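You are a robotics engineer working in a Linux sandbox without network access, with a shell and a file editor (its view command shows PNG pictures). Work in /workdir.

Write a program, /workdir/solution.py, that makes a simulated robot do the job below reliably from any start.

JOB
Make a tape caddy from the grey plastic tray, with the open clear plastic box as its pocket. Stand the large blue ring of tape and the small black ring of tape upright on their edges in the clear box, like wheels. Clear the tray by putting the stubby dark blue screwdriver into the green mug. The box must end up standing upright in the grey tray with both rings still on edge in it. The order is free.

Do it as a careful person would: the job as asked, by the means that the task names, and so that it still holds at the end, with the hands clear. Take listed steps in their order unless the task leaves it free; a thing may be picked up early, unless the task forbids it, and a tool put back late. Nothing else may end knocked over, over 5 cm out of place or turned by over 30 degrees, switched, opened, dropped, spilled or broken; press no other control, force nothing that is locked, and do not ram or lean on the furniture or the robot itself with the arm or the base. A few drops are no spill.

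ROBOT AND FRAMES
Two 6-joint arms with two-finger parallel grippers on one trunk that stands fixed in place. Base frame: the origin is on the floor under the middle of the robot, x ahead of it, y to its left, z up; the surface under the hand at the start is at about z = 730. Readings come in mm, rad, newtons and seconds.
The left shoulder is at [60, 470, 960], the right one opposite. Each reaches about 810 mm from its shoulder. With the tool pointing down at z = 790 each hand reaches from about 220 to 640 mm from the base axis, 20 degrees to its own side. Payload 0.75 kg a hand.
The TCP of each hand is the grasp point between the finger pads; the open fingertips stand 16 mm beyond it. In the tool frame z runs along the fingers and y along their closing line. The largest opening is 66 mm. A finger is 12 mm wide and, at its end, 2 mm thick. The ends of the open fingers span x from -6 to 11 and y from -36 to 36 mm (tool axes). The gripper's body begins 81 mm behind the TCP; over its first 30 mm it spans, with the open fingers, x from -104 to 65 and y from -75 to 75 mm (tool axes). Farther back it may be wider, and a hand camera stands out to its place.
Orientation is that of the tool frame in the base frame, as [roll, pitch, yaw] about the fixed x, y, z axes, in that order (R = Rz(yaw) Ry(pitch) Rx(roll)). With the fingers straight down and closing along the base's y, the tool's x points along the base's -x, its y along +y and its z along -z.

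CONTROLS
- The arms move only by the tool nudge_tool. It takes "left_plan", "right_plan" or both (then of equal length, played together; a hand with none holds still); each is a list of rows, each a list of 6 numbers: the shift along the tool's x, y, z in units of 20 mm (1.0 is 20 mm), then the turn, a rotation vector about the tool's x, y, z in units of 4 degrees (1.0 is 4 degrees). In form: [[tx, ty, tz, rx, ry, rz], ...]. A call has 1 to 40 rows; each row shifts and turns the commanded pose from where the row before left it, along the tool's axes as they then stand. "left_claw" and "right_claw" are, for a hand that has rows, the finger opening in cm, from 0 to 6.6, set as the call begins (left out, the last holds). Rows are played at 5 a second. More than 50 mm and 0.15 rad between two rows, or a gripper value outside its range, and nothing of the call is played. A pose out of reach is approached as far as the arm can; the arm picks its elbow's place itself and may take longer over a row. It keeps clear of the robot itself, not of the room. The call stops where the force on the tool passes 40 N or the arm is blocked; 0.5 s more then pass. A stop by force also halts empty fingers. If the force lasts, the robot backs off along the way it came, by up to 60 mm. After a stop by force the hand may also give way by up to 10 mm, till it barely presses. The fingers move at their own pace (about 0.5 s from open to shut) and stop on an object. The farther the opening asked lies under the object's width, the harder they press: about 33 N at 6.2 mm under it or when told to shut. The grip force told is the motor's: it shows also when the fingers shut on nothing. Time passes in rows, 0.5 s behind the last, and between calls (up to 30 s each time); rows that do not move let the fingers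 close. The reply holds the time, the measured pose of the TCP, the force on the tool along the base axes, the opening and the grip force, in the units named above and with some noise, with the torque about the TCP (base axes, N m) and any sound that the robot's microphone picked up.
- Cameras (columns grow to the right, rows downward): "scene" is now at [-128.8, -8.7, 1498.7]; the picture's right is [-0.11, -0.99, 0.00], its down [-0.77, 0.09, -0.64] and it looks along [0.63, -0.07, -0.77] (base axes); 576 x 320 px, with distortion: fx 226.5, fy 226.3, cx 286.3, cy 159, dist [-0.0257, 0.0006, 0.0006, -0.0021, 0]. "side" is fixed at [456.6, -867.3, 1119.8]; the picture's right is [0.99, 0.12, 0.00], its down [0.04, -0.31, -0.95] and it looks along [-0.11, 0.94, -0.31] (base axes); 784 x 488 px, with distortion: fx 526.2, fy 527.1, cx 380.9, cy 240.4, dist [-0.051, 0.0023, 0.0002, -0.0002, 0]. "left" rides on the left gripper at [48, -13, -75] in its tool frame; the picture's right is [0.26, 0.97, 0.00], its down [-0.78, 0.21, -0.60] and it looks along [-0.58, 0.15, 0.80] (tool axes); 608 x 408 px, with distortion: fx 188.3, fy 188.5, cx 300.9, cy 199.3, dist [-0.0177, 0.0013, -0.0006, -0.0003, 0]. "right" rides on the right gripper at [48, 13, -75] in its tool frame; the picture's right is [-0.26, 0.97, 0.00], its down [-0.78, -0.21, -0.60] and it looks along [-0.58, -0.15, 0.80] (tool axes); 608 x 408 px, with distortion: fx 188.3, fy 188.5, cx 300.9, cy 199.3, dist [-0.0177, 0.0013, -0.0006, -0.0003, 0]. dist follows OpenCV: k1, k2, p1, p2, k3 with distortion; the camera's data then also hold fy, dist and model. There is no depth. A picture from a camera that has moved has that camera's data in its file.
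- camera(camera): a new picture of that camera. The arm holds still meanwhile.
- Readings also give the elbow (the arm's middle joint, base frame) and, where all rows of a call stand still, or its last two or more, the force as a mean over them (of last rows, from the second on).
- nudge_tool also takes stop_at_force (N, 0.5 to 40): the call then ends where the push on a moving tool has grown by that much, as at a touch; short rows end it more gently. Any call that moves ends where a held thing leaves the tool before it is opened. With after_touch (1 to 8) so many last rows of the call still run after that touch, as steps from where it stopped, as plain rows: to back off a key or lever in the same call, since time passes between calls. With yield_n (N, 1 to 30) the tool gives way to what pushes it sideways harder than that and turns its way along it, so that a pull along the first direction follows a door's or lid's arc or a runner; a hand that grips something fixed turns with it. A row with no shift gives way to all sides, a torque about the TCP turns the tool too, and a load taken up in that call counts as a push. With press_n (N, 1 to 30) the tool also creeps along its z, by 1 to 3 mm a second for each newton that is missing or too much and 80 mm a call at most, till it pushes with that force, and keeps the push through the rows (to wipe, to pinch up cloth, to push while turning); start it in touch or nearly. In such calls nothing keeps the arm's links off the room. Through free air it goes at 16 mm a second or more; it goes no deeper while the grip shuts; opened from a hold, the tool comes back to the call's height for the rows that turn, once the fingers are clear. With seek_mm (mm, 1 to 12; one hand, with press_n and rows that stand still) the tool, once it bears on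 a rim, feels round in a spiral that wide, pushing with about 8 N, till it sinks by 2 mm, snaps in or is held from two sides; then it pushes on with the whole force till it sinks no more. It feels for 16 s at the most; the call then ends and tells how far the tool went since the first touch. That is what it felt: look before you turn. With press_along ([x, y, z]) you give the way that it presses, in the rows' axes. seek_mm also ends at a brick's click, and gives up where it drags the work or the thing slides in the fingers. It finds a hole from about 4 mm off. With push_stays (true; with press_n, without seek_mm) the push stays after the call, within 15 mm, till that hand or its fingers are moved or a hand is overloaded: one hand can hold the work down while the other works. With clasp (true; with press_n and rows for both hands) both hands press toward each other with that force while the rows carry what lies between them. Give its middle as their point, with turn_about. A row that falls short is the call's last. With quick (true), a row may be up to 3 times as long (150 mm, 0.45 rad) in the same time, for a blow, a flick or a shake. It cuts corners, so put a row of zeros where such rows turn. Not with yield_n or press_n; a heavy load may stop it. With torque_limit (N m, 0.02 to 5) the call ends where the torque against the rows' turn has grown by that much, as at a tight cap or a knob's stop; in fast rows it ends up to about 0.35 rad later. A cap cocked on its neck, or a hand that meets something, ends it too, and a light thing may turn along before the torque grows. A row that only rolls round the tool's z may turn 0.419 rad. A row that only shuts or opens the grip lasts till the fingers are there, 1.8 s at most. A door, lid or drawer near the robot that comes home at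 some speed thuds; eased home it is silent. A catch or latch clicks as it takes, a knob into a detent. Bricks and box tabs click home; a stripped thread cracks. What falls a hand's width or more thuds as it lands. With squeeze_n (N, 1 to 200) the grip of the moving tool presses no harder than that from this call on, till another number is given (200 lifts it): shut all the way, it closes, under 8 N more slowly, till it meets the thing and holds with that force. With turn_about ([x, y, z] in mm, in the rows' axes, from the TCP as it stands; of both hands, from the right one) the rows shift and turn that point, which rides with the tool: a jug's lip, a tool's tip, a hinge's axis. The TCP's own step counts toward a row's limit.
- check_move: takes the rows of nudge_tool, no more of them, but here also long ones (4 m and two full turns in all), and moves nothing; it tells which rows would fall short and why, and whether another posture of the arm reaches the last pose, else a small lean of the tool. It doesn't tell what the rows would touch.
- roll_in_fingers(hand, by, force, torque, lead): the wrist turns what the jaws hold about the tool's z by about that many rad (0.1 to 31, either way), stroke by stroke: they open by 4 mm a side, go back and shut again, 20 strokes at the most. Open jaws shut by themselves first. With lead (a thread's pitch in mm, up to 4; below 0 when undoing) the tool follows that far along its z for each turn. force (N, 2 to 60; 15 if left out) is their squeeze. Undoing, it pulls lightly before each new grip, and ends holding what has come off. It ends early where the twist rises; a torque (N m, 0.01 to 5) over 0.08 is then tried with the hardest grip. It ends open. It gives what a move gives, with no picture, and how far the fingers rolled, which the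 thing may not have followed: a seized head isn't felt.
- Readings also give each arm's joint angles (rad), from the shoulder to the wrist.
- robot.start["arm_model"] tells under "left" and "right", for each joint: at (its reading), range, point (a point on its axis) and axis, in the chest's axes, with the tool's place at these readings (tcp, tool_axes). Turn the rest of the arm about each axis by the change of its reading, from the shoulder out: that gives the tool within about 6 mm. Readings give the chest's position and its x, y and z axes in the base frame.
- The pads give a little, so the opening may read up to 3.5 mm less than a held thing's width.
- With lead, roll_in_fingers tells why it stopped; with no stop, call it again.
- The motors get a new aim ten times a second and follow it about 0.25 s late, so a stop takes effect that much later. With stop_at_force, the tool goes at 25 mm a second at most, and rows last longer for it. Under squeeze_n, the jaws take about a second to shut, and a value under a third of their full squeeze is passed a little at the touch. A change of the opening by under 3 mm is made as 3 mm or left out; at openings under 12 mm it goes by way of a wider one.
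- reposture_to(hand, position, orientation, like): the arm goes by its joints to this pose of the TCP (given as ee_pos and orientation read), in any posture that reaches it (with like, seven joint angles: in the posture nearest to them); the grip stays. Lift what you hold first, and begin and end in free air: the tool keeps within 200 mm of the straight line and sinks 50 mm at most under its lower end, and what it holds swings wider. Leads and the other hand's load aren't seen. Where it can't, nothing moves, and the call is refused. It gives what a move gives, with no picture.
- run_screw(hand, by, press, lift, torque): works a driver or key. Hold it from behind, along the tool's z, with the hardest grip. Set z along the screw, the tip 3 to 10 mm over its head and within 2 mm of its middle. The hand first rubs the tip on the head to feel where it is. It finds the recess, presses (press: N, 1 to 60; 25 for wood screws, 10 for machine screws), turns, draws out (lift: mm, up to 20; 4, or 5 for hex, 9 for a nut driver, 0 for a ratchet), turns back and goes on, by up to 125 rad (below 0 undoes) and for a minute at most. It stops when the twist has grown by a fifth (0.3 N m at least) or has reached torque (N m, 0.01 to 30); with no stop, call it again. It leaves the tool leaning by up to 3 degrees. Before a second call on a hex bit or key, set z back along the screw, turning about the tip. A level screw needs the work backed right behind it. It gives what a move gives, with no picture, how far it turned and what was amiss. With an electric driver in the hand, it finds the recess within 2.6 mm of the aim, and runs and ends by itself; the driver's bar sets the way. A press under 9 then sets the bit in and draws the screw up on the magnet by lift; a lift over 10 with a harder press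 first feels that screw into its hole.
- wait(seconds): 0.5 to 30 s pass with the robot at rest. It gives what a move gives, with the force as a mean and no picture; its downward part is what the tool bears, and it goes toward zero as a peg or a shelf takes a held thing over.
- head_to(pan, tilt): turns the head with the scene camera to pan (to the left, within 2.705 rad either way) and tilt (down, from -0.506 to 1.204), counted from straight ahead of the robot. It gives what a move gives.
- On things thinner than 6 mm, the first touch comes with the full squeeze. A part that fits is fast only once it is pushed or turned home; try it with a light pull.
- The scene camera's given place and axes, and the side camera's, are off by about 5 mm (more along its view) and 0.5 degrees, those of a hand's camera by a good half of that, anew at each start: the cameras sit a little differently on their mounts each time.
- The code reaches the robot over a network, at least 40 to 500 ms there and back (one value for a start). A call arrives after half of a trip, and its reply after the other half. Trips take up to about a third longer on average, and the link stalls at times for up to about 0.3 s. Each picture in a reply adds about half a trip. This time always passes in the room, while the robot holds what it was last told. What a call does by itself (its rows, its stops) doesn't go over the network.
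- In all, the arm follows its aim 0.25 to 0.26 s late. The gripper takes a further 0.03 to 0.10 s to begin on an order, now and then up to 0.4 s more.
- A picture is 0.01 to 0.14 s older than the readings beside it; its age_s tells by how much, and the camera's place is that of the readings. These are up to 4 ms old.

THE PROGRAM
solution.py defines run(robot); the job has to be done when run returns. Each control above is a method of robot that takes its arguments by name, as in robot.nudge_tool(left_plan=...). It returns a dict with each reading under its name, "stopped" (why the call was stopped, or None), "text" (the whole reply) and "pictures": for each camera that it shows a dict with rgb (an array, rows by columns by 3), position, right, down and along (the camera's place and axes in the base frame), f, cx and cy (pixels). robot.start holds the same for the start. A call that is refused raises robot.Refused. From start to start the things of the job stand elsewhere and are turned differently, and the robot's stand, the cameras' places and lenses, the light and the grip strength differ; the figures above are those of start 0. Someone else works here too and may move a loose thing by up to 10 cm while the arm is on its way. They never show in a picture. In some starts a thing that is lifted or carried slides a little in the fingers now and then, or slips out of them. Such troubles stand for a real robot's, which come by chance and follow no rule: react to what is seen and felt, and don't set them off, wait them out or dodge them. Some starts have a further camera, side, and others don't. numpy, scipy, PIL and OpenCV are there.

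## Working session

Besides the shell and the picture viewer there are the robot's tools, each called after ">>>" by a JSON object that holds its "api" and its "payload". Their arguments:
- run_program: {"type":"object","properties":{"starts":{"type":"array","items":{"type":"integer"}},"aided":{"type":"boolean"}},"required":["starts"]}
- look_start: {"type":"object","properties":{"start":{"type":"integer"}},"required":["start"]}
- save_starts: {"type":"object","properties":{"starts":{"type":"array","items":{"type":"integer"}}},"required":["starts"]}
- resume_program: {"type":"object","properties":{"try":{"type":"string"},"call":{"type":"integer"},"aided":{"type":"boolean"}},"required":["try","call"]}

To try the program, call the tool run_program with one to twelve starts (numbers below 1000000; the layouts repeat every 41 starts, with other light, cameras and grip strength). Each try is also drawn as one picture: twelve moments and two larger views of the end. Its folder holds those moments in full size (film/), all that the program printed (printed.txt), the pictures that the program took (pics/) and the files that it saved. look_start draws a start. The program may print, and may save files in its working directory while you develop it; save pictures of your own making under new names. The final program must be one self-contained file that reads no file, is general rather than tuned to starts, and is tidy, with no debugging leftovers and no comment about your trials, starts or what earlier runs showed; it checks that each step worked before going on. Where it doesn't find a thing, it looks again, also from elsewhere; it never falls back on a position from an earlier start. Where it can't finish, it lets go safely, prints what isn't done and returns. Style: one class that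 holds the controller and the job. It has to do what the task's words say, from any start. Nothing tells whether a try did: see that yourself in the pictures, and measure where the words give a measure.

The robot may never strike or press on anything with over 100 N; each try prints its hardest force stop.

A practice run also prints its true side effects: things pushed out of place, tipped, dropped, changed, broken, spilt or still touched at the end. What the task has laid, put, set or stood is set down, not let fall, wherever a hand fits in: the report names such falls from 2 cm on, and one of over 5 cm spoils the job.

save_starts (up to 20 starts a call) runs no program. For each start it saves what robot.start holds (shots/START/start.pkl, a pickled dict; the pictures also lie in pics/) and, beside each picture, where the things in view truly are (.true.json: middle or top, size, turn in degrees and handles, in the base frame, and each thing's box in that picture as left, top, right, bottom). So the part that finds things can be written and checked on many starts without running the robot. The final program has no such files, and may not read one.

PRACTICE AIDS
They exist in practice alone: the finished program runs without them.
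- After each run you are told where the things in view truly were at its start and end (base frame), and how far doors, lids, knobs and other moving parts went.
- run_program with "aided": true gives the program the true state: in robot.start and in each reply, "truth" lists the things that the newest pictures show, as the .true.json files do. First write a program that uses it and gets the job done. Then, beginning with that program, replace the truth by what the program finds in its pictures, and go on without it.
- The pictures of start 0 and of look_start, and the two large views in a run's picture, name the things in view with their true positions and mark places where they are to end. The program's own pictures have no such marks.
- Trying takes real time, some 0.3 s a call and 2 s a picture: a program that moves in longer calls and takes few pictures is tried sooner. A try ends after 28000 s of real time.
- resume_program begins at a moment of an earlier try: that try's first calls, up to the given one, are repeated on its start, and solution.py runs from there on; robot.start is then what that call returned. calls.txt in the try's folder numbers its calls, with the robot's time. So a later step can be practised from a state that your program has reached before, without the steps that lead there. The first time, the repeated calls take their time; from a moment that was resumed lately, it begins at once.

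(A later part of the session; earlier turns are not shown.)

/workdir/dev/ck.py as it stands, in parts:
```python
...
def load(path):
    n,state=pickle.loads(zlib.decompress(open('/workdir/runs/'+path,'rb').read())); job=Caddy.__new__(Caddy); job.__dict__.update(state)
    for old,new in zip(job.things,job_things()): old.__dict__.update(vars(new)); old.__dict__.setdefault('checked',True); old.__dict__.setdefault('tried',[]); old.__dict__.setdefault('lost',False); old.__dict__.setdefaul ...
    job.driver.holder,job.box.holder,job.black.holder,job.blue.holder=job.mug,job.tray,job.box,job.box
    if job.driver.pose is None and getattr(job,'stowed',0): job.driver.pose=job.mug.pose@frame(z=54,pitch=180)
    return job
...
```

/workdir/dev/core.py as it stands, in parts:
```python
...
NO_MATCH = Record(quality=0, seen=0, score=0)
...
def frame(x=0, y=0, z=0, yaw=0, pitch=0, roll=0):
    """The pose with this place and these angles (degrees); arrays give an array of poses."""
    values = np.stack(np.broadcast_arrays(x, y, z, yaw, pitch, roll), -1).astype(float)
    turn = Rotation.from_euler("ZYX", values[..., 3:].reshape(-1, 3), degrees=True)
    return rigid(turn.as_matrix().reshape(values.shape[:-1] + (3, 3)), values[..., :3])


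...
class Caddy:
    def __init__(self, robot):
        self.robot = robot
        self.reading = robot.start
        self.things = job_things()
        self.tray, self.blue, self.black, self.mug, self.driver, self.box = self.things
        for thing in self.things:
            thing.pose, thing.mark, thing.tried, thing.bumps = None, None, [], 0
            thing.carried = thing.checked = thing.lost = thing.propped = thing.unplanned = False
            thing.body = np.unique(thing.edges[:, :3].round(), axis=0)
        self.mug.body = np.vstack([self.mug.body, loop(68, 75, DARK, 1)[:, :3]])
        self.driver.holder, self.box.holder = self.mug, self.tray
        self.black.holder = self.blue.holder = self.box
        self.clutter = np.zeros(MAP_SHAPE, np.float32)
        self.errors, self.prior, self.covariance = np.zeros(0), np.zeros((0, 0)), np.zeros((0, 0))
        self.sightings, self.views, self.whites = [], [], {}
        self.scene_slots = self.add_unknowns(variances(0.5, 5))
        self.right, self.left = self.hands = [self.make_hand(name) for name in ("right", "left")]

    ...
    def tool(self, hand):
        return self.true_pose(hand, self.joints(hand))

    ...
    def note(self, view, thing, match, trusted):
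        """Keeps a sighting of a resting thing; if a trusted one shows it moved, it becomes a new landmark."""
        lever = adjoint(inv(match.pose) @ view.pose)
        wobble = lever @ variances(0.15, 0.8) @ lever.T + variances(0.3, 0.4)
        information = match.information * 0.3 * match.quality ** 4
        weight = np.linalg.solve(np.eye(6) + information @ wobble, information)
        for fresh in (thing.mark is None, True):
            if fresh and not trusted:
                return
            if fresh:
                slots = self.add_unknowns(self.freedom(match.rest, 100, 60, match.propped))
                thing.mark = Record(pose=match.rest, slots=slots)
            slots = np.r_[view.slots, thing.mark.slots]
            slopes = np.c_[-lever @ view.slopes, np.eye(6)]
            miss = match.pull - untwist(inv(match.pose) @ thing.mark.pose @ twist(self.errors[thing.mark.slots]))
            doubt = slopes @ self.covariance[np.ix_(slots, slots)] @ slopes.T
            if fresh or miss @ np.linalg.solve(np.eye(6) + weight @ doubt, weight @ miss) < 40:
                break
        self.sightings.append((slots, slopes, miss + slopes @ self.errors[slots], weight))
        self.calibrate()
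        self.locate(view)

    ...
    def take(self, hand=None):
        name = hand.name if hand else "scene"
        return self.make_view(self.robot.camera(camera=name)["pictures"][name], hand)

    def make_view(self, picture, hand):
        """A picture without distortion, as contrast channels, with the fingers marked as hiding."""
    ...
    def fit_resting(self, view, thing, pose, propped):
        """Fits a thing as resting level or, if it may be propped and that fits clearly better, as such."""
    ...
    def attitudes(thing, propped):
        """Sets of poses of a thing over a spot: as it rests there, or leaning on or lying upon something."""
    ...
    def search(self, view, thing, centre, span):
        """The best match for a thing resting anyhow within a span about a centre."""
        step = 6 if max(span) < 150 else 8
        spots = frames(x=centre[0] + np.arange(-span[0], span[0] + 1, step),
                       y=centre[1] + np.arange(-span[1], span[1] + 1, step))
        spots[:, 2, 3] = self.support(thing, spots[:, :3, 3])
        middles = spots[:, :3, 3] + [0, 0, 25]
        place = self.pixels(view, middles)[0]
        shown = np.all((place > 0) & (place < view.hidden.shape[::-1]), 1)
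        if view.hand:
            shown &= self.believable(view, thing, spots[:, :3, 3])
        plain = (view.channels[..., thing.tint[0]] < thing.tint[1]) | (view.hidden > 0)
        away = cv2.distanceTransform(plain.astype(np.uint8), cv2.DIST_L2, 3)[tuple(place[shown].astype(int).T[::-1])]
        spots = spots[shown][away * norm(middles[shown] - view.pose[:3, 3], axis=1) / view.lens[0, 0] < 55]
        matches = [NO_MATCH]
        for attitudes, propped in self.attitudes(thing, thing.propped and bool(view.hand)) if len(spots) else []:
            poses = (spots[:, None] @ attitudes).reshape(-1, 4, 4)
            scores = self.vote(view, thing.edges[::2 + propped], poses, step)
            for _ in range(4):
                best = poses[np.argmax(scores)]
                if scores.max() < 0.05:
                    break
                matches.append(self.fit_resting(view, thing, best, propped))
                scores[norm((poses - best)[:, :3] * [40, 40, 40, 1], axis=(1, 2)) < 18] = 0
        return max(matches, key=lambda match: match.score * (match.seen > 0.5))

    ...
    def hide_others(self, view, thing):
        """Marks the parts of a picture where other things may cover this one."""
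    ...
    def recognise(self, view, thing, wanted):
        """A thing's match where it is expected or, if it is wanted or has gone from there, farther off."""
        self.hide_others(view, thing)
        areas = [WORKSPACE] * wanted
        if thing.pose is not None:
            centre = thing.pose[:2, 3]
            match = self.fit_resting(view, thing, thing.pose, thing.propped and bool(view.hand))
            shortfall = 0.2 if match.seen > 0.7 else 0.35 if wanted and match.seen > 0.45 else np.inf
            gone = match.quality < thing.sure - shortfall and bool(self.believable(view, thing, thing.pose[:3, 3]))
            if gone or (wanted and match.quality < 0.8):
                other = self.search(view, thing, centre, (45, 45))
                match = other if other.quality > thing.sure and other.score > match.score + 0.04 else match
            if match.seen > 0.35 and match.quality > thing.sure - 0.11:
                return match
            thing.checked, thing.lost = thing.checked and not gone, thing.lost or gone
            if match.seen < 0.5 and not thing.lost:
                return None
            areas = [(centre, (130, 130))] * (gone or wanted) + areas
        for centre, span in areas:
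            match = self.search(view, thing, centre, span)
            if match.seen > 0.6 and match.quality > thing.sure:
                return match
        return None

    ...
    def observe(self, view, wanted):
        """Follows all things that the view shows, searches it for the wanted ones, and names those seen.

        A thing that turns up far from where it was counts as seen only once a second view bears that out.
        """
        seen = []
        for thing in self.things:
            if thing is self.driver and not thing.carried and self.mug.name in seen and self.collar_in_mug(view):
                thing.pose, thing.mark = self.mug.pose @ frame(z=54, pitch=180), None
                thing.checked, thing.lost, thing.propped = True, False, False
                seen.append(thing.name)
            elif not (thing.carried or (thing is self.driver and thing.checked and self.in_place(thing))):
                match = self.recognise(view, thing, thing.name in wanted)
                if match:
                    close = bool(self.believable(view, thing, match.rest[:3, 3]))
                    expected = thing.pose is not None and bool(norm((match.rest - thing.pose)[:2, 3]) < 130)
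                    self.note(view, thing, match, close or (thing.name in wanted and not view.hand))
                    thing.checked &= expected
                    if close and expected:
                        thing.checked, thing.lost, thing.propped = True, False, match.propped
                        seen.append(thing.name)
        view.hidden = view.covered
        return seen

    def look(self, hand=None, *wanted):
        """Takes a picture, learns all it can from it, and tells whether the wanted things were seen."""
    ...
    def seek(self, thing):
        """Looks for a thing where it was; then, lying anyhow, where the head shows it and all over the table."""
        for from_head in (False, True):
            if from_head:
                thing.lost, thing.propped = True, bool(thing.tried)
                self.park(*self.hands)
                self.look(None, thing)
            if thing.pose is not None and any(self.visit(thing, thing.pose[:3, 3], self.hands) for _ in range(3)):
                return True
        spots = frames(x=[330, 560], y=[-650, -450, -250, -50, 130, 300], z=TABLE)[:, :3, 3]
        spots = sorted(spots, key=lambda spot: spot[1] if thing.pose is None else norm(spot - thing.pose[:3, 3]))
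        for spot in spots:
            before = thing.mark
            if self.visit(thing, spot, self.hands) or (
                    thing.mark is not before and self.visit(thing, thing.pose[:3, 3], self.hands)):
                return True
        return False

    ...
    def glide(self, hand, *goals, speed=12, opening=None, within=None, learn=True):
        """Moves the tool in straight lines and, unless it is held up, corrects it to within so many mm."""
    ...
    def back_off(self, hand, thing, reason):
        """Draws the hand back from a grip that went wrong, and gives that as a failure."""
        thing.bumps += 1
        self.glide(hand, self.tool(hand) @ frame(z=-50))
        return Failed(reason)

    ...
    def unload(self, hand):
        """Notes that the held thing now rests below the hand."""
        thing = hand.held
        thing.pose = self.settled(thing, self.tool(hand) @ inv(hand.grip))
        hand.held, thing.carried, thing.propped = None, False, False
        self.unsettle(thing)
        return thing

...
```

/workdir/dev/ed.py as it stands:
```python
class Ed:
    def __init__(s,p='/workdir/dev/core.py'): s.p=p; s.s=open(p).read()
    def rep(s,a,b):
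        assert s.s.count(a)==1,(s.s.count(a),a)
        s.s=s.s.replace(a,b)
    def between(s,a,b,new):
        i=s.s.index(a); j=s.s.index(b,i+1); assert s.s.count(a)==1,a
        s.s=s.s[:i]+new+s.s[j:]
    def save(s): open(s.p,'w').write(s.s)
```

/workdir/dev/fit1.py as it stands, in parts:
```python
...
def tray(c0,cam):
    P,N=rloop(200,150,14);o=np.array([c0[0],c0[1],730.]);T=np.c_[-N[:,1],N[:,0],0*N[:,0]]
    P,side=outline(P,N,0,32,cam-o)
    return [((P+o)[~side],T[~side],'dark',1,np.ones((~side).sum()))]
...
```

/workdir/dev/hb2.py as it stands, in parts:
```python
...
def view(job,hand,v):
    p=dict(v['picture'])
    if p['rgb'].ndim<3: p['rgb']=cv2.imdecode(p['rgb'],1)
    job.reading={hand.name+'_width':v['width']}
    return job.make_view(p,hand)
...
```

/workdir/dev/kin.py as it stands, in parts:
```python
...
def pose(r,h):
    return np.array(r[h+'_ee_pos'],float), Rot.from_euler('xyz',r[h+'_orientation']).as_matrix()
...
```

View /workdir/dev/m.png

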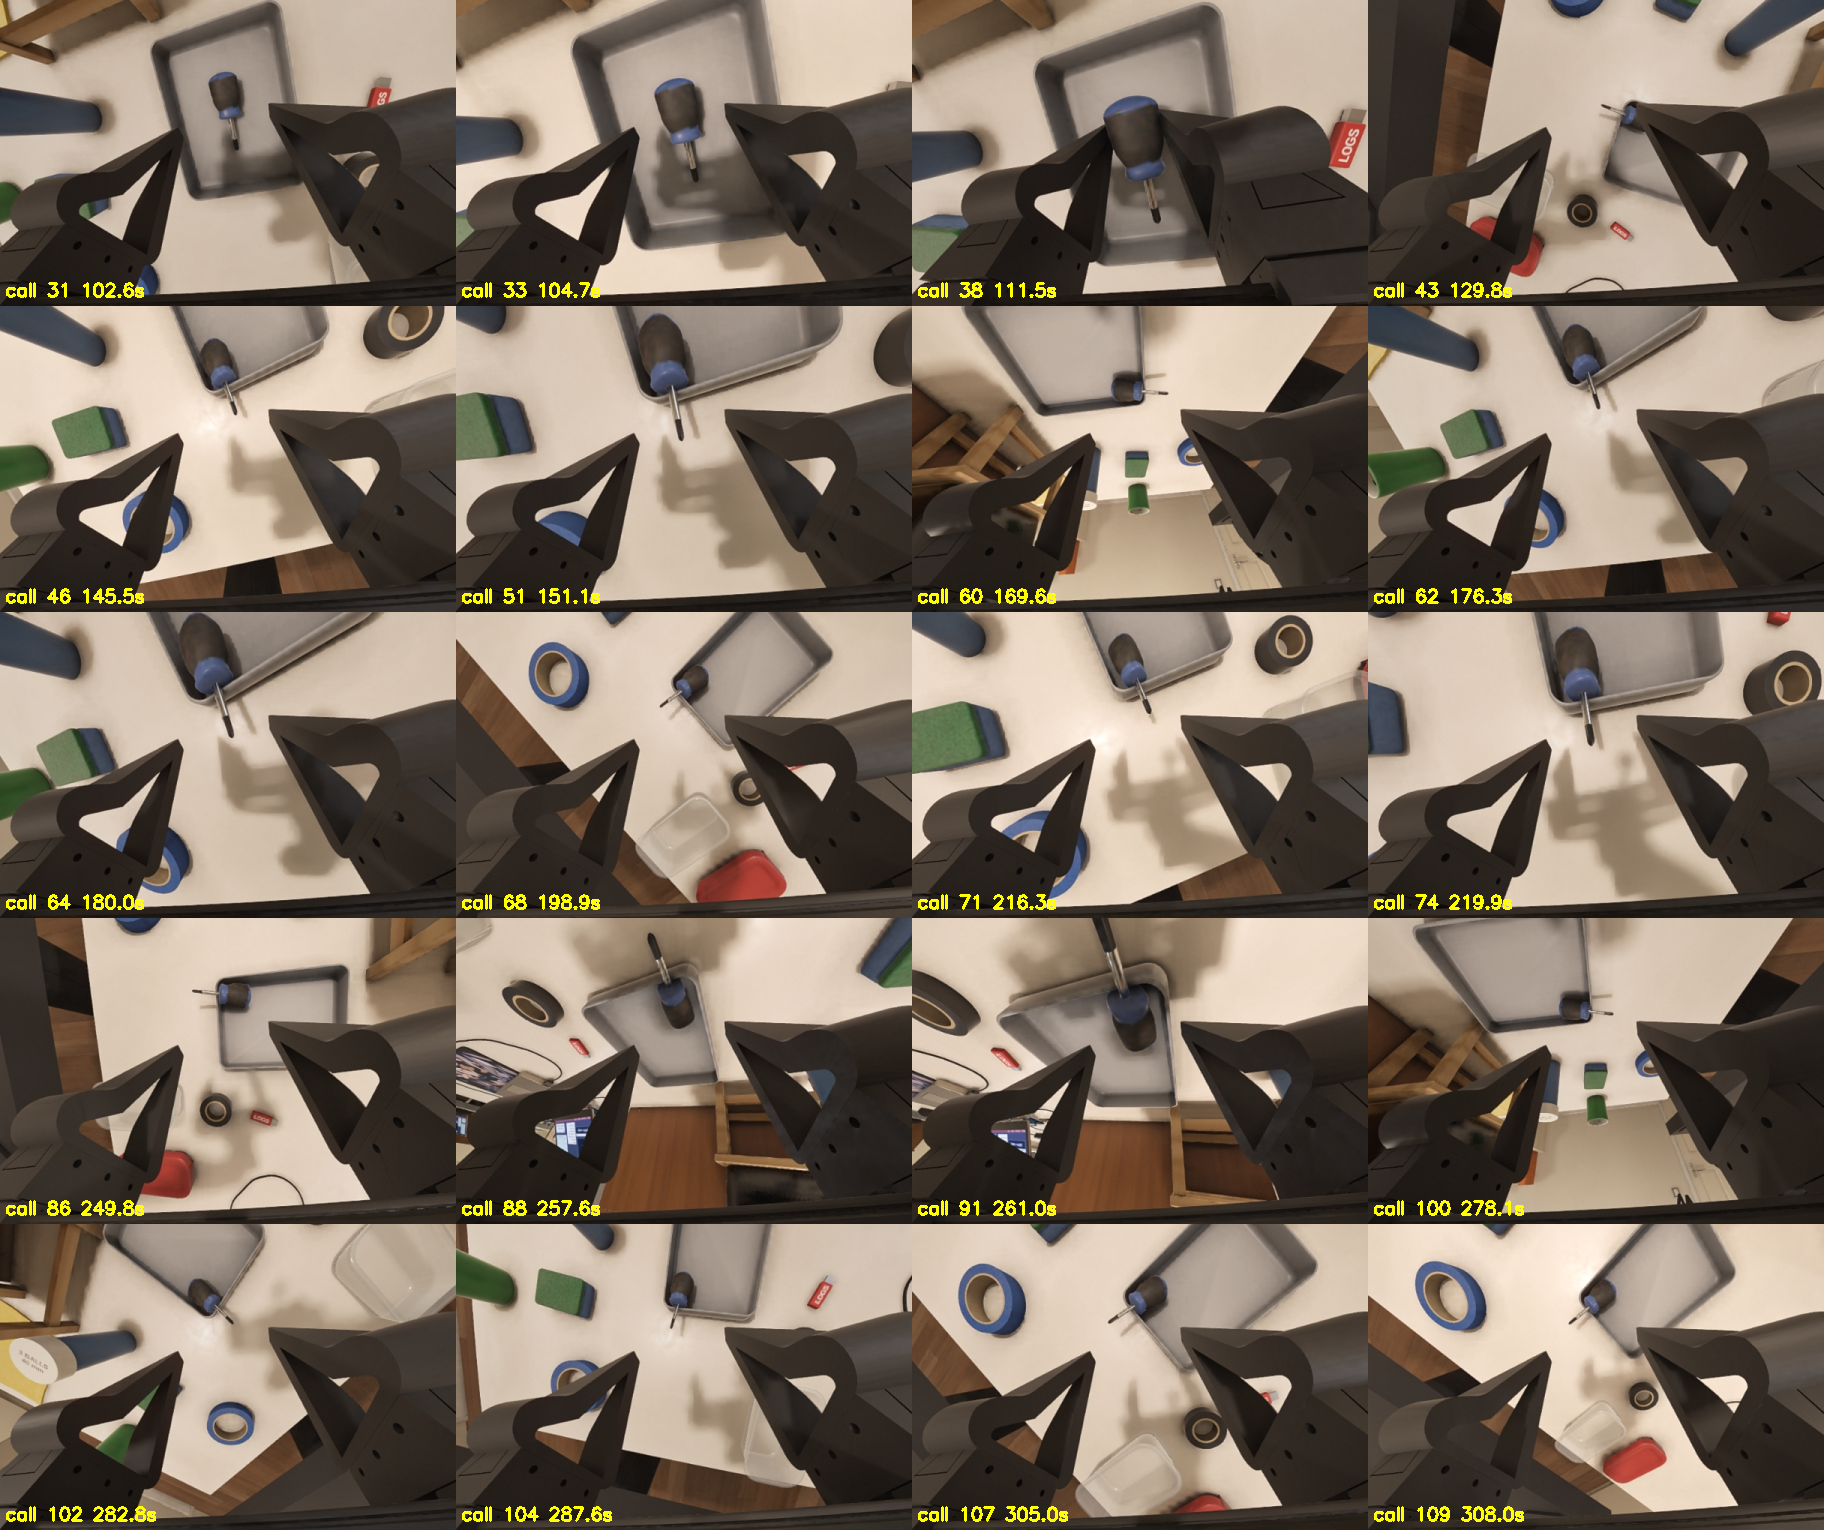

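```bash
cd /workdir/dev; ls -t | head -40; cat ck.py; cat build.py; cat debug.py
```

```text
m.png
bak
__pycache__
core.py
e1.py
st.py
mp.py
mont.py
pc.py
rp.py
wd.py
fe.py
fd.py
fc.py
debug.py
hb5.py
hb2.py
core_old.py
hb4.py
hb3.py
hb.py
sl.py
build.py
pr.py
ck.py
gq.py
cm2.py
cm.py
p2.py
q1.py
jq2.py
x2.py
cl.py
x1.py
xb.py
fe2.py
jq.py
vp.py
v3.py
b3.py
import sys,pickle,zlib
sys.path.insert(0,'/workdir/dev')
from core import *
np.set_printoptions(linewidth=200,suppress=True,precision=1)
def load(path):
    n,state=pickle.loads(zlib.decompress(open('/workdir/runs/'+path,'rb').read())); job=Caddy.__new__(Caddy); job.__dict__.update(state)
    for old,new in zip(job.things,job_things()): old.__dict__.update(vars(new)); old.__dict__.setdefault('checked',True); old.__dict__.setdefault('tried',[]); old.__dict__.setdefault('lost',False); old.__dict__.setdefault('bumps',0); old.__dict__.setdefault('propped',False)
    job.driver.holder,job.box.holder,job.black.holder,job.blue.holder=job.mug,job.tray,job.box,job.box
    if job.driver.pose is None and getattr(job,'stowed',0): job.driver.pose=job.mug.pose@frame(z=54,pitch=180)
    return job
def desc(T): return '%s az%.0f tilt%.0f xz%.1f'%(T[:3,3],np.degrees(np.arctan2(T[1,2],T[0,2])),np.degrees(np.arccos(np.clip(-T[2,2],-1,1))),T[2,0])
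def mapimg(job,path='m.png'): cv2.imwrite(path,cv2.applyColorMap(np.clip((job.heights()-TABLE)*2,0,255).astype(np.uint8)[::-1,::-1].repeat(3,0).repeat(3,1),cv2.COLORMAP_TURBO))
# usage: build.py [steps] [checkpoint]
import sys,os,py_compile
a=sys.argv[1:]
s=open('/workdir/dev/core.py').read();s=s[:s.index('def run(robot):')]
open('/workdir/solution.py','w').write(s+'DROP=%s\n'%os.environ.get('DROP','None')+'STEPS=[%s]; RESUME=%r\n'%(a[0] if a else 99, os.path.join('/workdir/runs',a[1]) if len(a)>1 else None)+open('/workdir/dev/debug.py').read())
py_compile.compile('/workdir/solution.py',doraise=True); print('built',a)


import pickle, time, traceback, os, zlib
np.set_printoptions(linewidth=200, suppress=True, precision=1)
NAMES={'tray':'ball tray','blue ring':'masking tape','black ring':'insulating tape','mug':'mug','screwdriver':'stubby screwdriver','box':'spares box'}
class Tap:
    def __init__(s, robot): s.robot=robot; s.start=robot.start; s.Refused=robot.Refused; s.log=[('start',{},robot.start)]; s.truth={}; s.keep(robot.start)
    def keep(s,r):
        for t in r.get('truth') or []:
            for k,n in NAMES.items():
                if t['name']==n and ('top' in t)==(k=='tray'): s.truth[k]=t
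    def __getattr__(s, name):
        def call(**k):
            r=getattr(s.robot,name)(**k); s.keep(r); s.last=r
            s.log.append((name,k,{**r,'pictures':{c:{**p,'rgb':cv2.imencode('.png',p['rgb'])[1]} for c,p in r['pictures'].items()}})); return r
        return call
class Debug(Caddy):
    def __init__(s, robot):
        s.out=open('log.txt','w'); s.items=[]; s.txt=''; s.t0=time.process_time(); super().__init__(robot)
    def say(s,*a): print('%3d'%(len(s.robot.log)-1),*a,file=s.out,flush=True)
    def desc(s,T): return '%s az%.0f tilt%.0f xz%.1f'%(T[:3,3],np.degrees(np.arctan2(T[1,2],T[0,2])),np.degrees(np.arccos(np.clip(-T[2,2],-1,1))),T[2,0])
    def note(s,v,th,m,tr):
        old=th.mark; super().note(v,th,m,tr); s.txt+=' %s%s %.2f/%.1f'%(th.name[:3],('*' if th.mark is not old else '')+('' if tr else '~')+'^'*m.propped,m.quality,m.seen); s.items.append((th.edges,inv(v.pose)@m.pose,(255,0,255)))
    def search(s,v,th,c,span):
        m=super().search(v,th,c,span); s.txt+=' [%s?%d %.2f/%.1f]'%(th.name[:3],span[0],m.quality,m.seen); return m
    def fit_resting(s,v,th,p,pr):
        m=super().fit_resting(v,th,p,pr)
        if p is th.pose and m.seen>.3 and m.quality<=th.sure-.11: s.txt+=' (%s %.2f/%.1f)'%(th.name[:3],m.quality,m.seen); s.items.append((th.edges,inv(v.pose)@m.pose,(255,128,0)))
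        return m
    def fit(s,*a):
        m=super().fit(*a); s.fits.append(m); return m
    def take(s,hand=None):
        s.fits=[]; s.view=super().take(hand); return s.view
    def check_grip(s,v):
        old=v.hand.grip
        try: super().check_grip(v)
        finally:
            m=max(s.fits+[NO_MATCH],key=lambda m:m.score); d=untwist(inv(old@frame(*PAD))@v.hand.grip@frame(*PAD))
            s.txt+=' HELD %.2f/%.1f n%d rot%s sh%s w%.1f'%(m.quality,m.seen,len(s.fits),-d[:3]/DEGREE,-d[3:],v.width)
            if m.quality: s.items.append((v.hand.held.edges,inv(v.pose)@m.pose,(0,255,0)))
    def look(s,hand=None,*w):
        s.txt=''; s.items=[]; s.view=None
        try: return super().look(hand,*w)
        finally:
            v=s.view; s.say('look',hand.name[0] if hand else 's',[t.name[:3] for t in w],s.txt)
            for th in list(w)[:1]+([hand.held] if hand and hand.held else []):
                t=s.robot.truth.get(th.name)
                if th.pose is not None and t: s.say('     est',th.pose[:3,3],'z-axis',np.degrees(np.arctan2(th.pose[1,2],th.pose[0,2])).round(1),np.degrees(np.arccos(np.clip(th.pose[2,2],-1,1))).round(1),'x-yaw',np.degrees(np.arctan2(th.pose[1,0],th.pose[0,0])).round(1),'| true',t.get('centre',t.get('top')),t.get('yaw'),t.get('tilt'),t.get('foot_top_z'))
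            if v is not None:
                p=list(s.robot.last['pictures'].values())[0]; im=cv2.undistort(p['rgb'],v.lens,np.array(p['dist']))
                for e,pose,col in s.items:
                    l=s.trace(v,e,(v.pose@pose)[None])
                    for u in l.place[l.shown]: cv2.circle(im,tuple(np.round(u*16).astype(int)),12,col,-1,cv2.LINE_AA,4)
                n=len(s.robot.log)-1; cv2.putText(im,str(n),(5,400),0,.7,(255,255,0),2); cv2.imwrite('o%03d.jpg'%n,im[...,::-1])
    def glide(s,hand,*g,**k):
        n=len(s.robot.log); r=super().glide(hand,*g,**k); T=s.tool(hand); d=untwist(inv(g[-1])@T)
        s.say('  glide',hand.name[0],s.desc(g[-1]),'err',T[:3,3]-g[-1][:3,3],d[:3]/DEGREE,'n%d'%(len(s.robot.log)-n),'F',np.array(s.reading[hand.name+'_force']),'w',s.width(hand)); return r
    def travel(s,hand,g,**k):
        n=len(s.robot.log); super().travel(hand,g,**k); T=s.tool(hand)
        s.say('  travel',hand.name[0],s.desc(g),'err',T[:3,3]-g[:3,3],'q',np.degrees(s.joints(hand)).round().astype(int),'rows',sum(len(c[1].get(hand.name+'_plan',[])) for c in s.robot.log[n:]),'w',s.width(hand))
    def set_fingers(s,hand,o,*a,**k):
        super().set_fingers(hand,o,*a,**k); s.say('  fingers',o,s.width(hand),s.tool(hand)[:3,3])
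    def collar_in_mug(s,v):
        r=super().collar_in_mug(v); s.txt+=' COLLAR'*int(r); return r
    def choose(s,th):
        p=super().choose(th); th=p.thing; s.say('PLAN',th.name,p.hand.name,p.make_goal.__name__[:5],'hold',[h is p.hold for h in th.holds].index(True),'cost %.2f'%p.cost,s.desc(p.tool),'cpu %.0f'%(time.process_time()-s.t0)); return p
    def hover(s,hand,make_goal):
        goal,tool=super().hover(hand,make_goal); th=hand.held
        if DROP and goal.holder:
            if not hasattr(s,'rng'):
                s.rng=np.random.default_rng(int(abs(sum(s.robot.start['left_ee_pos']))*10)+DROP[0]); s.drops=list(s.rng.choice(DROP[1],DROP[2],replace=False))
            if th.name in s.drops:
                s.drops.remove(th.name); a=s.rng.uniform(0,1)**.5*(70 if th is not s.box else 45); b=s.rng.uniform(.6,1.7)*np.pi
                s.travel(hand,frame(a*np.cos(b),a*np.sin(b),goal.lift)@tool); s.set_fingers(hand,66); s.say('DROPPED',th.name)
                print('test drop:'); raise s.loss(hand)
        return goal,tool
    def place(s,*a):
        try: return super().place(*a)
        except Failed as f: s.say('PLACE FAILED',f); raise
    def step(s,th):
        if th.checked and th.holder.checked and s.in_place(th): return False
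        n=len(s.robot.log)-1
        open('ck%03d.pkl'%n,'wb').write(zlib.compress(pickle.dumps((n,{k:v for k,v in s.__dict__.items() if k not in ('robot','out','view','fits','items')})),1))
        if STEPS[0]<=0: return False
        STEPS[0]-=1; s.say('STEP',th.name)
        try: return super().step(th)
        except Failed as f: s.say('FAILED',f); raise
    def survey(s):
        super().survey(); cv2.imwrite('map.png',cv2.applyColorMap(np.clip((s.heights()-TABLE)*2,0,255).astype(np.uint8)[::-1,::-1].repeat(3,0).repeat(3,1),cv2.COLORMAP_TURBO))
def run(robot):
    tap=Tap(robot)
    if RESUME:
        n,state=pickle.loads(zlib.decompress(open(RESUME,'rb').read())); job=Debug.__new__(Debug); job.__dict__.update(state)
        tap.log+=[('old',{},{})]*n; job.robot=tap; job.out=open('log.txt','w'); job.t0=time.process_time(); job.fits=[]; job.items=[]
        for old,new in zip(job.things,job_things()): old.__dict__.update(vars(new)); old.__dict__.setdefault('checked',True); old.__dict__.setdefault('tried',[]); old.__dict__.setdefault('lost',False); old.__dict__.setdefault('bumps',0); old.__dict__.setdefault('propped',False); old.__dict__.setdefault('unplanned',False)
        job.driver.holder,job.box.holder,job.black.holder,job.blue.holder=job.mug,job.tray,job.box,job.box
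        if job.driver.pose is None and getattr(job,'stowed',0): job.driver.pose=job.mug.pose@frame(z=54,pitch=180)
    else: job=Debug(tap)
    try: job.work() if RESUME else job.run()
    except Exception: job.say(traceback.format_exc()); print(traceback.format_exc()[-400:])
    for h in job.hands: e=job.errors[h.slots]; job.say(h.name,np.degrees(e[:6]),e[6:9],e[12:],'bias',(h.bias/DEGREE).round(2).tolist())
    job.say('cpu %.0f'%(time.process_time()-job.t0),'clock',job.reading.get('clock'))
    pickle.dump(tap.log,open('log.pkl','wb'))
```

```bash
cd /workdir/dev; cat rp.py; echo ------; cat st.py; echo -----; cat pc.py; echo; cat ../runs/057_start354/pics/043_right.json; ls ../runs/057_start354; ls ../runs/057_start354/pics | head -20
```

```text
import sys,glob,json,cv2,pickle,os
from ck import *
from types import SimpleNamespace as NS
d='/workdir/runs/049_start311/pics/'
def pic(n):
    p=json.load(open(d+n+'.json')); p['rgb']=cv2.imread(d+n+'.png')[...,::-1].copy(); return p
start=pickle.load(open('/workdir/shots/311/start.pkl','rb'))
job=Caddy(NS(start=start))
held={'050','053','078','098','102','105','107','129','133','157','161','182','186','207','211','213','215'}
for f in sorted(glob.glob(d+'*.png'))[4:]:
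    n=os.path.basename(f)[:-4]
    if n[:3] in held: continue
    h={'scene':None,'left':job.left,'right':job.right}[n[4:]]
    job.reading={'left_width':66,'right_width':66}
    job.take=lambda hand=None:job.make_view(pic(n),hand)
    if n[:3]=='144': job.box.pose=job.tray.pose@frame(z=4); job.box.mark=None
    if n[:3]=='196': job.black.pose=job.box.pose@frame(y=15,z=4,yaw=90)@job.black.rests[1][0]; job.black.mark=None
    if n[:3]=='226': job.blue.pose=job.box.pose@frame(y=-12,z=4,yaw=90)@job.blue.rests[1][0]; job.blue.mark=None
    job.look(h,*(job.things if h is None else [job.box] if int(n[:3])>226 else []))
    if int(n[:3])>=144:
        y=lambda t:np.degrees(np.arctan2(t.pose[1,0],t.pose[0,0])).round(1)
        foot=apply(job.box.pose,job.box.body[job.box.body[:,2]<10])
        print(n,'tray',job.tray.pose[:3,3],y(job.tray),'box',job.box.pose[:3,3],y(job.box),job.box.checked,job.beyond(job.tray,foot).max().round(1))
------
import glob,re,collections
rows=[]
for f in sorted(glob.glob('/workdir/runs/03[3-9]*/log.txt')+glob.glob('/workdir/runs/0[45]*/log.txt')):
    t=open(f).read()
    for part in re.split(r'\n\s*\d+ STEP ',t)[1:]:
        m=re.search(r'PLAN screwdriver (\w+) (\w+) hold (\d) cost ([\d.]+) .*tilt(\d+) xz(\S+)',part)
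        if not m: continue
        g=re.search(r'(\d+)   glide \w (\[.*?\]) az\S+ tilt\d+ xz\S+ err (\[.*?\]) .*\n\s*\d+   fingers 0 (\S+)',part)
        if not g: continue
        held=re.findall(r'HELD (\S+)/(\S+) n\d+ rot\[(.*?)\] sh\[(.*?)\]',part)
        fails=re.findall(r'\d FAILED (.*)',part)+re.findall(r'PLACE FAILED (.*)',part)
        rows.append(dict(run=f.split('/')[-2],hand=m[1],goal=m[2],hold=m[3],tilt=int(m[5]),xz=float(m[6]),err=g[3],w=g[4],held=held,fails=fails,drop='DROPPED' in part))
C=collections.defaultdict(list)
for r in rows:
    if not r['drop']: C[r['hold'],r['xz']>0,r['goal'],r['hand']].append(r)
for k,v in sorted(C.items()): print(k,len(v),'slipped',sum(any('slipped' in x for x in r['fails']) for r in v),'other',sum(any('slipped' not in x for x in r['fails']) for r in v))
for r in rows:
    if r['drop']: continue
    if any('slipped' in x for x in r['fails']) or (r['hold']=='1' and r['xz']<0): print(r['run'],r['hand'],r['goal'],r['hold'],r['tilt'],r['xz'],r['err'],r['w'],[(h[0],h[2].split()[1]) for h in r['held']],set(x[:22] for x in r['fails']))
-----
import sys,glob,os,re
from ck import *
np.set_printoptions(precision=2)
for d in sys.argv[1:]:
    t=open('/workdir/runs/%s/log.txt'%d).read()
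    m=re.findall(r'(\d+) STEP blue ring\n(?:.*\n)*?\s*\d+ (PLAN blue.*)',t)[0]
    job=load('%s/ck%03d.pkl'%(d,int(m[0])))
    job.map_table(); P=sorted(job.plans(job.blue,job.final_goal),key=lambda p:p.cost)
    print(d,[(p.hand.name,round(p.cost,2)) for p in P])
    for p in P[:2]:
        g=job.final_goal(job.blue); tools=(g.places[:,None]@job.blue.symmetry@p.grip); c=job.place_cost(p.hand,job.blue,p.hold,g,tools).ravel(); tools=tools.reshape(-1,4,4)
        print(' pick',desc(p.tool))
        for k in np.argsort(c)[:5]:
            T=tools[k:k+1]
            print('   %.2f'%c[k],desc(T[0]),T[0,2,:3],'strain',job.strain(p.hand,T,40,job.box),'rim',job.rim_strain(p.hand,T,40,job.box),job.rim_strain(p.hand,job.unthreaded(T,job.box.pose[:3,1],38),40,job.box),np.degrees(job.joints_for(p.hand,T[0])).round())

{"position": [590.5, -195.2, 928.5], "right": [-0.181, -0.9802, -0.0795], "down": [-0.9796, 0.1726, 0.1025], "along": [-0.0868, 0.0964, -0.9915], "f": 188.3, "cx": 300.9, "cy": 199.3, "fy": 188.5, "dist": [-0.0177, 0.0013, -0.0006, -0.0003, 0], "model": "radial", "age_s": 0.04}calls.txt
film
film.png
pics
printed.txt
solution.py
000_left.json
000_left.png
000_right.json
000_right.png
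000_scene.json
000_scene.png
000_side.json
000_side.png
008_scene.json
008_scene.png
011_left.json
011_left.png
014_left.json
014_left.png
018_right.json
018_right.png
021_right.json
021_right.png
024_right.json
024_right.png
```

>>> {"api": "save_starts", "payload": {"starts": [354]}}

```text
shots/354: start.pkl, pics/000_scene.true.json, pics/000_right.true.json, pics/000_left.true.json, pics/000_side.true.json
```

```bash
cd /workdir/dev; cat > rp2.py <<'EOF'
import sys,glob,json,cv2,pickle,os,copy
from ck import *
from types import SimpleNamespace as NS
d='/workdir/runs/057_start354/pics/'
def pic(n):
    p=json.load(open(d+n+'.json')); p['rgb']=cv2.imread(d+n+'.png')[...,::-1].copy(); return p
start=pickle.load(open('/workdir/shots/354/start.pkl','rb'))
job=Caddy(NS(start=start))
def ax(T): return '%s az%.0f el%.0f'%(T[:3,3],np.degrees(np.arctan2(T[1,2],T[0,2])),np.degrees(np.arcsin(T[2,2])))
mode=sys.argv[1]
for f in sorted(glob.glob(d+'*.png'))[4:]:
    n=os.path.basename(f)[:-4]
    if n[:3]=='051':
        job.driver.pose=job.driver.pose@frame(z=-60); job.driver.mark=None; job.driver.checked=False
        continue
    if int(n[:3])>140: break
    h={'scene':None,'left':job.left,'right':job.right}[n[4:]]
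    job.reading={'left_width':66,'right_width':66}
    job.take=lambda hand=None:job.make_view(pic(n),hand)
    after=int(n[:3])>51
    if after and mode=='always': job.driver.propped=True
    if after:
        v=job.take(h); 
        job.hide_others(v,job.driver)
        a=job.search(v,job.driver,job.driver.pose[:2,3],(45,45)) 
        old=job.driver.propped; job.driver.propped=True
        b=job.search(v,job.driver,job.driver.pose[:2,3],(45,45)); c=job.fit_resting(v,job.driver,job.driver.pose,True)
        job.driver.propped=False; a=job.search(v,job.driver,job.driver.pose[:2,3],(45,45)) ; job.driver.propped=old
        for k,m in (('level',a),('search^',b),('fit^',c)):
            print('    ',k,'%.2f/%.1f'%(m.quality,m.seen),m is not NO_MATCH and (m.propped,ax(m.rest)))
    r=job.look(h,*(job.things if h is None and not after else [job.driver] if int(n[:3])>40 else []))
    if int(n[:3])>=43: print(n,r,ax(job.driver.pose),job.driver.propped,job.driver.checked,'tray',job.tray.pose[:3,3])
    if n[:3] in('058','062','068'): pickle.dump({k:v for k,v in job.__dict__.items() if k not in('robot','take')},open('/tmp/j%s_%s.pkl'%(n[:3],mode),'wb'))
EOF
python3 rp2.py plain > /tmp/a.txt & python3 rp2.py always > /tmp/b.txt; wait; cat /tmp/a.txt; echo; grep -v '^    ' /tmp/b.txt
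```

```text
043_right True [ 613.5 -199.   750.2] az0 el0 False True tray [ 612.6 -199.4  729.8]
045_right True [ 613.5 -198.9  750.2] az0 el0 False True tray [ 612.6 -199.5  729.9]
     level 0.74/0.7 (False, '[ 523.  -150.8  750.5] az-9 el0')
     search^ 0.79/0.7 (False, '[ 523.  -150.6  750.5] az-9 el-0')
     fit^ 0.14/0.7 (False, '[ 557.1 -200.3  750.5] az1 el0')
058_right True [ 522.8 -151.1  750.5] az-9 el0 False True tray [ 612.9 -199.4  729.8]
     level 0.55/1.0 (False, '[ 527.1 -149.6  750.5] az-2 el0')
     search^ 0.81/1.0 (True, '[ 523.3 -149.6  761.1] az-1 el-17')
     fit^ 0.79/1.0 (True, '[ 524.  -149.5  759.2] az-1 el-15')
062_right True [ 523.3 -150.1  750.5] az-7 el-0 False True tray [ 613.1 -199.7  729.8]
     level 0.50/1.0 (False, '[ 526.  -148.5  750.5] az-4 el0')
     search^ 0.76/1.0 (True, '[ 522.4 -149.6  764.4] az-1 el-18')
     fit^ 0.76/1.0 (True, '[ 522.5 -149.6  763.7] az-1 el-17')
068_right False [ 523.3 -150.1  750.5] az-7 el-0 False True tray [ 613.1 -199.7  729.8]
     level 0.54/1.0 (False, '[ 519.4 -149.   750.5] az-19 el0')
     search^ 0.78/1.0 (True, '[ 522.2 -149.1  761.4] az-3 el-19')
     fit^ 0.78/1.0 (True, '[ 522.1 -148.8  760.8] az-3 el-18')
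079_right True [ 522.7 -149.4  750.6] az-8 el-0 False True tray [ 613.1 -200.   729.7]
     level 0.47/1.0 (False, '[ 529.3 -152.   750.5] az-11 el0')
     search^ 0.78/1.0 (True, '[ 523.4 -150.4  762.9] az-3 el-17')
     fit^ 0.79/1.0 (True, '[ 524.3 -150.1  761. ] az-3 el-16')
081_right False [ 522.4 -149.2  750.5] az-7 el-0 False True tray [ 612.7 -199.8  729.6]
     level 0.50/0.9 (False, '[ 524.4 -147.4  750.5] az-7 el-0')
     search^ 0.76/0.9 (True, '[ 523.  -150.1  763.2] az-3 el-16')
     fit^ 0.76/0.9 (True, '[ 522.8 -150.2  763.5] az-3 el-17')
084_right True [ 522.8 -148.8  750.6] az-7 el-0 False True tray [ 612.7 -199.8  729.6]
     level 0.68/1.0 (False, '[ 524.4 -146.1  750.5] az-10 el0')
     search^ 0.68/1.0 (False, '[ 524.4 -146.1  750.5] az-10 el0')
     fit^ 0.67/1.0 (False, '[ 524.4 -146.2  750.5] az-10 el-0')
089_right True [ 522.7 -148.4  750.6] az-8 el-0 False True tray [ 612.5 -199.9  729.6]
     level 0.69/1.0 (False, '[ 524.5 -153.6  750.5] az2 el-0')
     search^ 0.94/1.0 (True, '[ 524.9 -151.8  757.9] az-2 el-14')
     fit^ 0.94/1.0 (True, '[ 525.4 -152.1  756.8] az-2 el-14')
093_right True [ 521.9 -149.3  750.7] az-6 el-0 False True tray [ 611.8 -199.9  729.6]
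     level 0.63/1.0 (False, '[ 523.9 -150.9  750.5] az-2 el-0')
     search^ 0.81/1.0 (True, '[ 521.9 -150.4  762.8] az-2 el-16')
     fit^ 0.81/1.0 (True, '[ 522.1 -150.4  762.4] az-2 el-16')
096_right True [ 522.1 -149.8  750.7] az-5 el-0 False True tray [ 611.8 -200.   729.5]
     level 0.46/1.0 (False, '[ 522.4 -143.6  750.5] az-10 el-0')
     search^ 0.83/1.0 (True, '[ 521.5 -148.4  759.6] az-7 el-17')
     fit^ 0.82/1.0 (True, '[ 521.6 -148.5  759.9] az-6 el-17')
111_right True [ 521.9 -149.3  750.7] az-5 el-0 False True tray [ 611.8 -199.9  729.5]
     level 0.65/1.0 (False, '[ 526.  -153.9  750.5] az0 el0')
     search^ 0.82/1.0 (True, '[ 524.6 -151.2  758. ] az-4 el-13')
     fit^ 0.81/1.0 (True, '[ 524.1 -150.8  759.1] az-4 el-14')
113_right True [ 521.8 -150.3  750.8] az-4 el-0 False True tray [ 611.4 -200.2  729.5]
     level 0.60/0.9 (False, '[ 527.6 -154.8  750.5] az1 el0')
     search^ 0.74/0.9 (True, '[ 522.7 -150.7  761.2] az-4 el-14')
     fit^ 0.73/0.9 (True, '[ 523.7 -151.4  759. ] az-4 el-12')
116_right False [ 521.9 -150.5  750.8] az-4 el-0 False True tray [ 611.7 -200.4  729.4]
     level 0.61/1.0 (False, '[ 543.1 -139.1  750.5] az-16 el0')
     search^ 0.78/1.0 (True, '[ 543.1 -143.6  759.4] az-7 el-16')
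     fit^ 0.36/1.0 (False, '[ 542.4 -158.5  750.5] az2 el-0')
127_right False [ 521.8 -150.6  750.8] az-4 el-0 False False tray [ 611.7 -200.6  729.4]
     level 0.73/1.0 (False, '[ 544.4 -145.5  750.5] az-6 el0')
     search^ 0.73/1.0 (False, '[ 544.4 -145.5  750.5] az-6 el0')
     fit^ 0.26/1.0 (True, '[ 529.3 -143.3  790.6] az-3 el21')
129_right True [ 544.3 -145.4  750.5] az-6 el-0 False True tray [ 611.7 -200.6  729.4]
     level 0.52/1.0 (False, '[ 550.3 -143.1  750.5] az-9 el-0')
     search^ 0.80/1.0 (True, '[ 546.3 -144.4  757.1] az-7 el-14')
     fit^ 0.79/1.0 (True, '[ 544.8 -144.9  761.1] az-6 el-17')
131_right False [ 544.  -145.5  750.5] az-6 el-0 False True tray [ 611.4 -200.5  729.4]
     level 0.69/1.0 (False, '[ 544.3 -141.9  750.5] az-12 el-0')
     search^ 0.70/1.0 (False, '[ 544.2 -142.1  750.5] az-12 el-0')
     fit^ 0.69/1.0 (False, '[ 544.2 -142.   750.5] az-12 el-0')
135_right True [ 543.6 -143.8  750.5] az-9 el-0 False True tray [ 611.  -200.6  729.4]
     level 0.70/1.0 (False, '[ 541.2 -145.1  750.5] az-8 el-0')
     search^ 0.71/1.0 (False, '[ 541.3 -145.   750.5] az-8 el0')
     fit^ 0.68/1.0 (False, '[ 541.3 -145.   750.5] az-8 el0')
137_right True [ 542.6 -144.5  750.6] az-9 el-0 False True tray [ 610.8 -200.8  729.4]
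     level 0.57/1.0 (False, '[ 549.  -132.3  750.5] az-9 el0')
     search^ 0.63/1.0 (False, '[ 546.8 -137.5  750.5] az-19 el0')
     fit^ 0.72/1.0 (True, '[ 544.7 -145.   760.1] az-7 el-16')
139_right True [ 542.  -143.6  750.6] az-10 el-0 False True tray [ 609.9 -200.8  729.4]

043_right True [ 613.5 -199.   750.2] az0 el0 False True tray [ 612.6 -199.4  729.8]
045_right True [ 613.5 -198.9  750.2] az0 el0 False True tray [ 612.6 -199.5  729.9]
058_right True [ 522.9 -151.   750.5] az-9 el0 False True tray [ 612.9 -199.4  729.8]
062_right True [ 525.5 -150.6  750.5] az-4 el-0 True True tray [ 613.  -200.5  729.8]
068_right True [ 525.7 -149.8  750.5] az-4 el-0 True True tray [ 613.1 -200.5  729.8]
079_right True [ 524.1 -149.   750.6] az-5 el-0 True True tray [ 612.8 -200.3  729.7]
081_right True [ 524.8 -149.2  750.6] az-5 el-0 True True tray [ 612.5 -200.4  729.6]
084_right True [ 525.2 -149.1  750.6] az-5 el-0 True True tray [ 612.4 -200.5  729.6]
089_right True [ 524.1 -149.3  750.7] az-6 el-0 False True tray [ 611.9 -200.8  729.6]
093_right True [ 524.7 -152.6  756.5] az-1 el-13 True True tray [ 612.  -200.6  729.6]
096_right True [ 522.4 -151.4  761.1] az-2 el-16 True True tray [ 612.1 -200.4  729.6]
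111_right True [ 521.9 -150.8  763.2] az-2 el-18 True True tray [ 612.3 -200.2  729.6]
113_right True [ 522.3 -150.5  762.2] az-3 el-16 True True tray [ 612.3 -200.1  729.6]
116_right True [ 522.5 -150.5  762.1] az-3 el-16 True True tray [ 612.5 -200.1  729.5]
127_right True [ 543.9 -143.9  760.9] az-6 el-17 True True tray [ 612.4 -200.1  729.5]
129_right True [ 544.  -144.6  761.2] az-5 el-19 False True tray [ 612.3 -199.9  729.5]
131_right True [ 544.  -144.8  762.4] az-5 el-18 True True tray [ 612.  -199.8  729.5]
135_right True [ 543.8 -144.3  760.8] az-6 el-18 False True tray [ 611.6 -199.6  729.5]
137_right True [ 543.6 -144.3  760.5] az-6 el-17 False True tray [ 611.6 -199.6  729.5]
139_right True [ 543.4 -144.   760.3] az-6 el-17 False True tray [ 611.3 -199.4  729.5]
```

```bash
cd /workdir/dev; grep -n "propped\|unplanned" core.py; cat > e2.py <<'EOF'
from ed import Ed
e=Ed('core.py')
e.rep("thing.carried = thing.checked = thing.lost = thing.propped = thing.unplanned = False",
      "thing.carried = thing.checked = thing.lost = thing.may_lean = thing.propped = thing.unplanned = False")
e.rep('''        for fresh in (thing.mark is None, True):''','''        for fresh in (thing.mark is None or (match.propped and not thing.mark.propped), True):''')
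e.rep("thing.mark = Record(pose=match.rest, slots=slots)","thing.mark = Record(pose=match.rest, slots=slots, propped=match.propped)")
e.rep("self.attitudes(thing, thing.propped and bool(view.hand))","self.attitudes(thing, thing.may_lean and bool(view.hand))")
e.rep("self.fit_resting(view, thing, thing.pose, thing.propped and bool(view.hand))","self.fit_resting(view, thing, thing.pose, thing.may_lean and bool(view.hand))")
e.rep("thing.checked, thing.lost, thing.propped = True, False, match.propped","thing.checked, thing.lost, thing.propped = True, False, thing.mark.propped")
e.rep("thing.lost, thing.propped = True, bool(thing.tried)","thing.lost, thing.may_lean = True, bool(thing.tried)")
e.rep('''        thing.bumps += 1
        self.glide(hand, self.tool(hand) @ frame(z=-50))''','''        thing.bumps, thing.may_lean = thing.bumps + 1, True
        self.glide(hand, self.tool(hand) @ frame(z=-50))''')
e.rep('''        """Notes that the held thing now rests below the hand."""''','''        """Notes that the held thing now rests below the hand; after a mishap it may lean on something."""''')
e.rep('''        hand.held, thing.carried, thing.propped = None, False, False
''','''        hand.held, thing.carried, thing.propped = None, False, False
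        thing.may_lean = thing.unplanned and thing is not self.box
''')
e.save()
EOF
python3 e2.py && python3 -m py_compile core.py && awk 'length>120' core.py | wc -l
sed -i "s/job.driver.checked=False$/job.driver.checked=False; job.driver.may_lean=True; pickle.dump({k:v for k,v in job.__dict__.items() if k not in('robot','take')},open('\/tmp\/j051.pkl','wb'))/; s/    if after:$/    if 0:/" rp2.py; python3 rp2.py new
```

```text
241:            thing.carried = thing.checked = thing.lost = thing.propped = thing.unplanned = False
336:                slots = self.add_unknowns(self.freedom(match.rest, 100, 60, match.propped))
534:    def freedom(pose, shift, turn, propped):
535:        """The doubt about a resting thing: it may shift and turn; only a propped one may also tip and rise."""
536:        axes, (tip, rise) = np.kron(np.eye(2), pose[:3, :3]), (15, 20) if propped else (0.4, 0.5)
561:    def fit_resting(self, view, thing, pose, propped):
562:        """Fits a thing as resting level or, if it may be propped and that fits clearly better, as such."""
564:        doubt = lever @ (view.doubt + variances(0.2, 1)) @ lever.T + self.freedom(pose, 8, 8, propped)
565:        match = self.fit(view, thing.edges, thing.rough, pose, doubt, (10, 7) * propped + (7, 5, 3, 3))
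568:        match.rest, match.propped = self.settled(thing, match.pose), propped
569:        if propped:
577:    def attitudes(thing, propped):
581:        if propped:
608:        for attitudes, propped in self.attitudes(thing, thing.propped and bool(view.hand)) if len(spots) else []:
610:            scores = self.vote(view, thing.edges[::2 + propped], poses, step)
615:                matches.append(self.fit_resting(view, thing, best, propped))
644:            match = self.fit_resting(view, thing, thing.pose, thing.propped and bool(view.hand))
680:                thing.checked, thing.lost, thing.propped = True, False, False
690:                        thing.checked, thing.lost, thing.propped = True, False, match.propped
764:                thing.lost, thing.propped = True, bool(thing.tried)
1002:        return thing.pose @ inv(self.settled(thing, thing.pose)) @ level if thing.propped else level
1123:            thing.mark = thing.mark if thing.propped else None
1217:        hand.held, thing.carried, thing.propped = None, False, False
1223:        hand.held.unplanned = True
1246:        hand.held.unplanned = True
1256:        if thing.pose is None or thing.carried or thing.propped:
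1260:            return self.beyond(self.tray, foot).max() < 3 and not thing.unplanned
1297:        if not (thing.propped or self.verify(thing.holder)) or self.in_place(thing):
1301:        thing.unplanned = False
0
043_right True [ 613.5 -199.   750.2] az0 el0 False True tray [ 612.6 -199.4  729.8]
045_right True [ 613.5 -198.9  750.2] az0 el0 False True tray [ 612.6 -199.5  729.9]
058_right True [ 522.9 -151.   750.5] az-9 el0 False True tray [ 612.9 -199.4  729.8]
062_right True [ 524.  -149.5  759.6] az-1 el-16 True True tray [ 613.1 -199.6  729.8]
068_right True [ 522.5 -149.5  763.5] az-1 el-18 True True tray [ 613.1 -199.6  729.8]
079_right True [ 522.4 -150.   763.6] az-1 el-18 True True tray [ 613.2 -199.8  729.7]
081_right True [ 522.2 -150.   763.8] az-2 el-18 True True tray [ 612.9 -199.6  729.6]
084_right True [ 522.3 -150.   764.1] az-2 el-18 True True tray [ 612.9 -199.6  729.6]
089_right True [ 522.  -150.   763.3] az-2 el-18 True True tray [ 612.6 -199.5  729.6]
093_right True [ 522.2 -150.1  763.5] az-2 el-18 True True tray [ 612.7 -199.4  729.7]
096_right True [ 522.2 -149.9  763.6] az-2 el-18 True True tray [ 612.9 -199.2  729.6]
111_right True [ 522.4 -149.5  763.5] az-2 el-18 True True tray [ 613.1 -198.9  729.6]
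113_right True [ 522.6 -149.3  762.8] az-3 el-17 True True tray [ 613.  -198.8  729.6]
116_right True [ 522.7 -148.9  762.6] az-3 el-16 True True tray [ 613.3 -198.5  729.5]
127_right True [ 544.6 -142.   760. ] az-6 el-16 True True tray [ 613.2 -198.5  729.5]
129_right True [ 544.9 -143.3  760.9] az-5 el-18 True True tray [ 613.2 -198.6  729.5]
131_right True [ 544.9 -143.6  762.2] az-5 el-18 True True tray [ 612.9 -198.7  729.5]
135_right True [ 544.6 -143.3  760.9] az-6 el-18 True True tray [ 612.4 -198.6  729.5]
137_right True [ 544.5 -143.2  760.6] az-6 el-17 True True tray [ 612.5 -198.5  729.5]
139_right True [ 544.3 -142.9  760.3] az-6 el-17 True True tray [ 612.2 -198.3  729.5]
```

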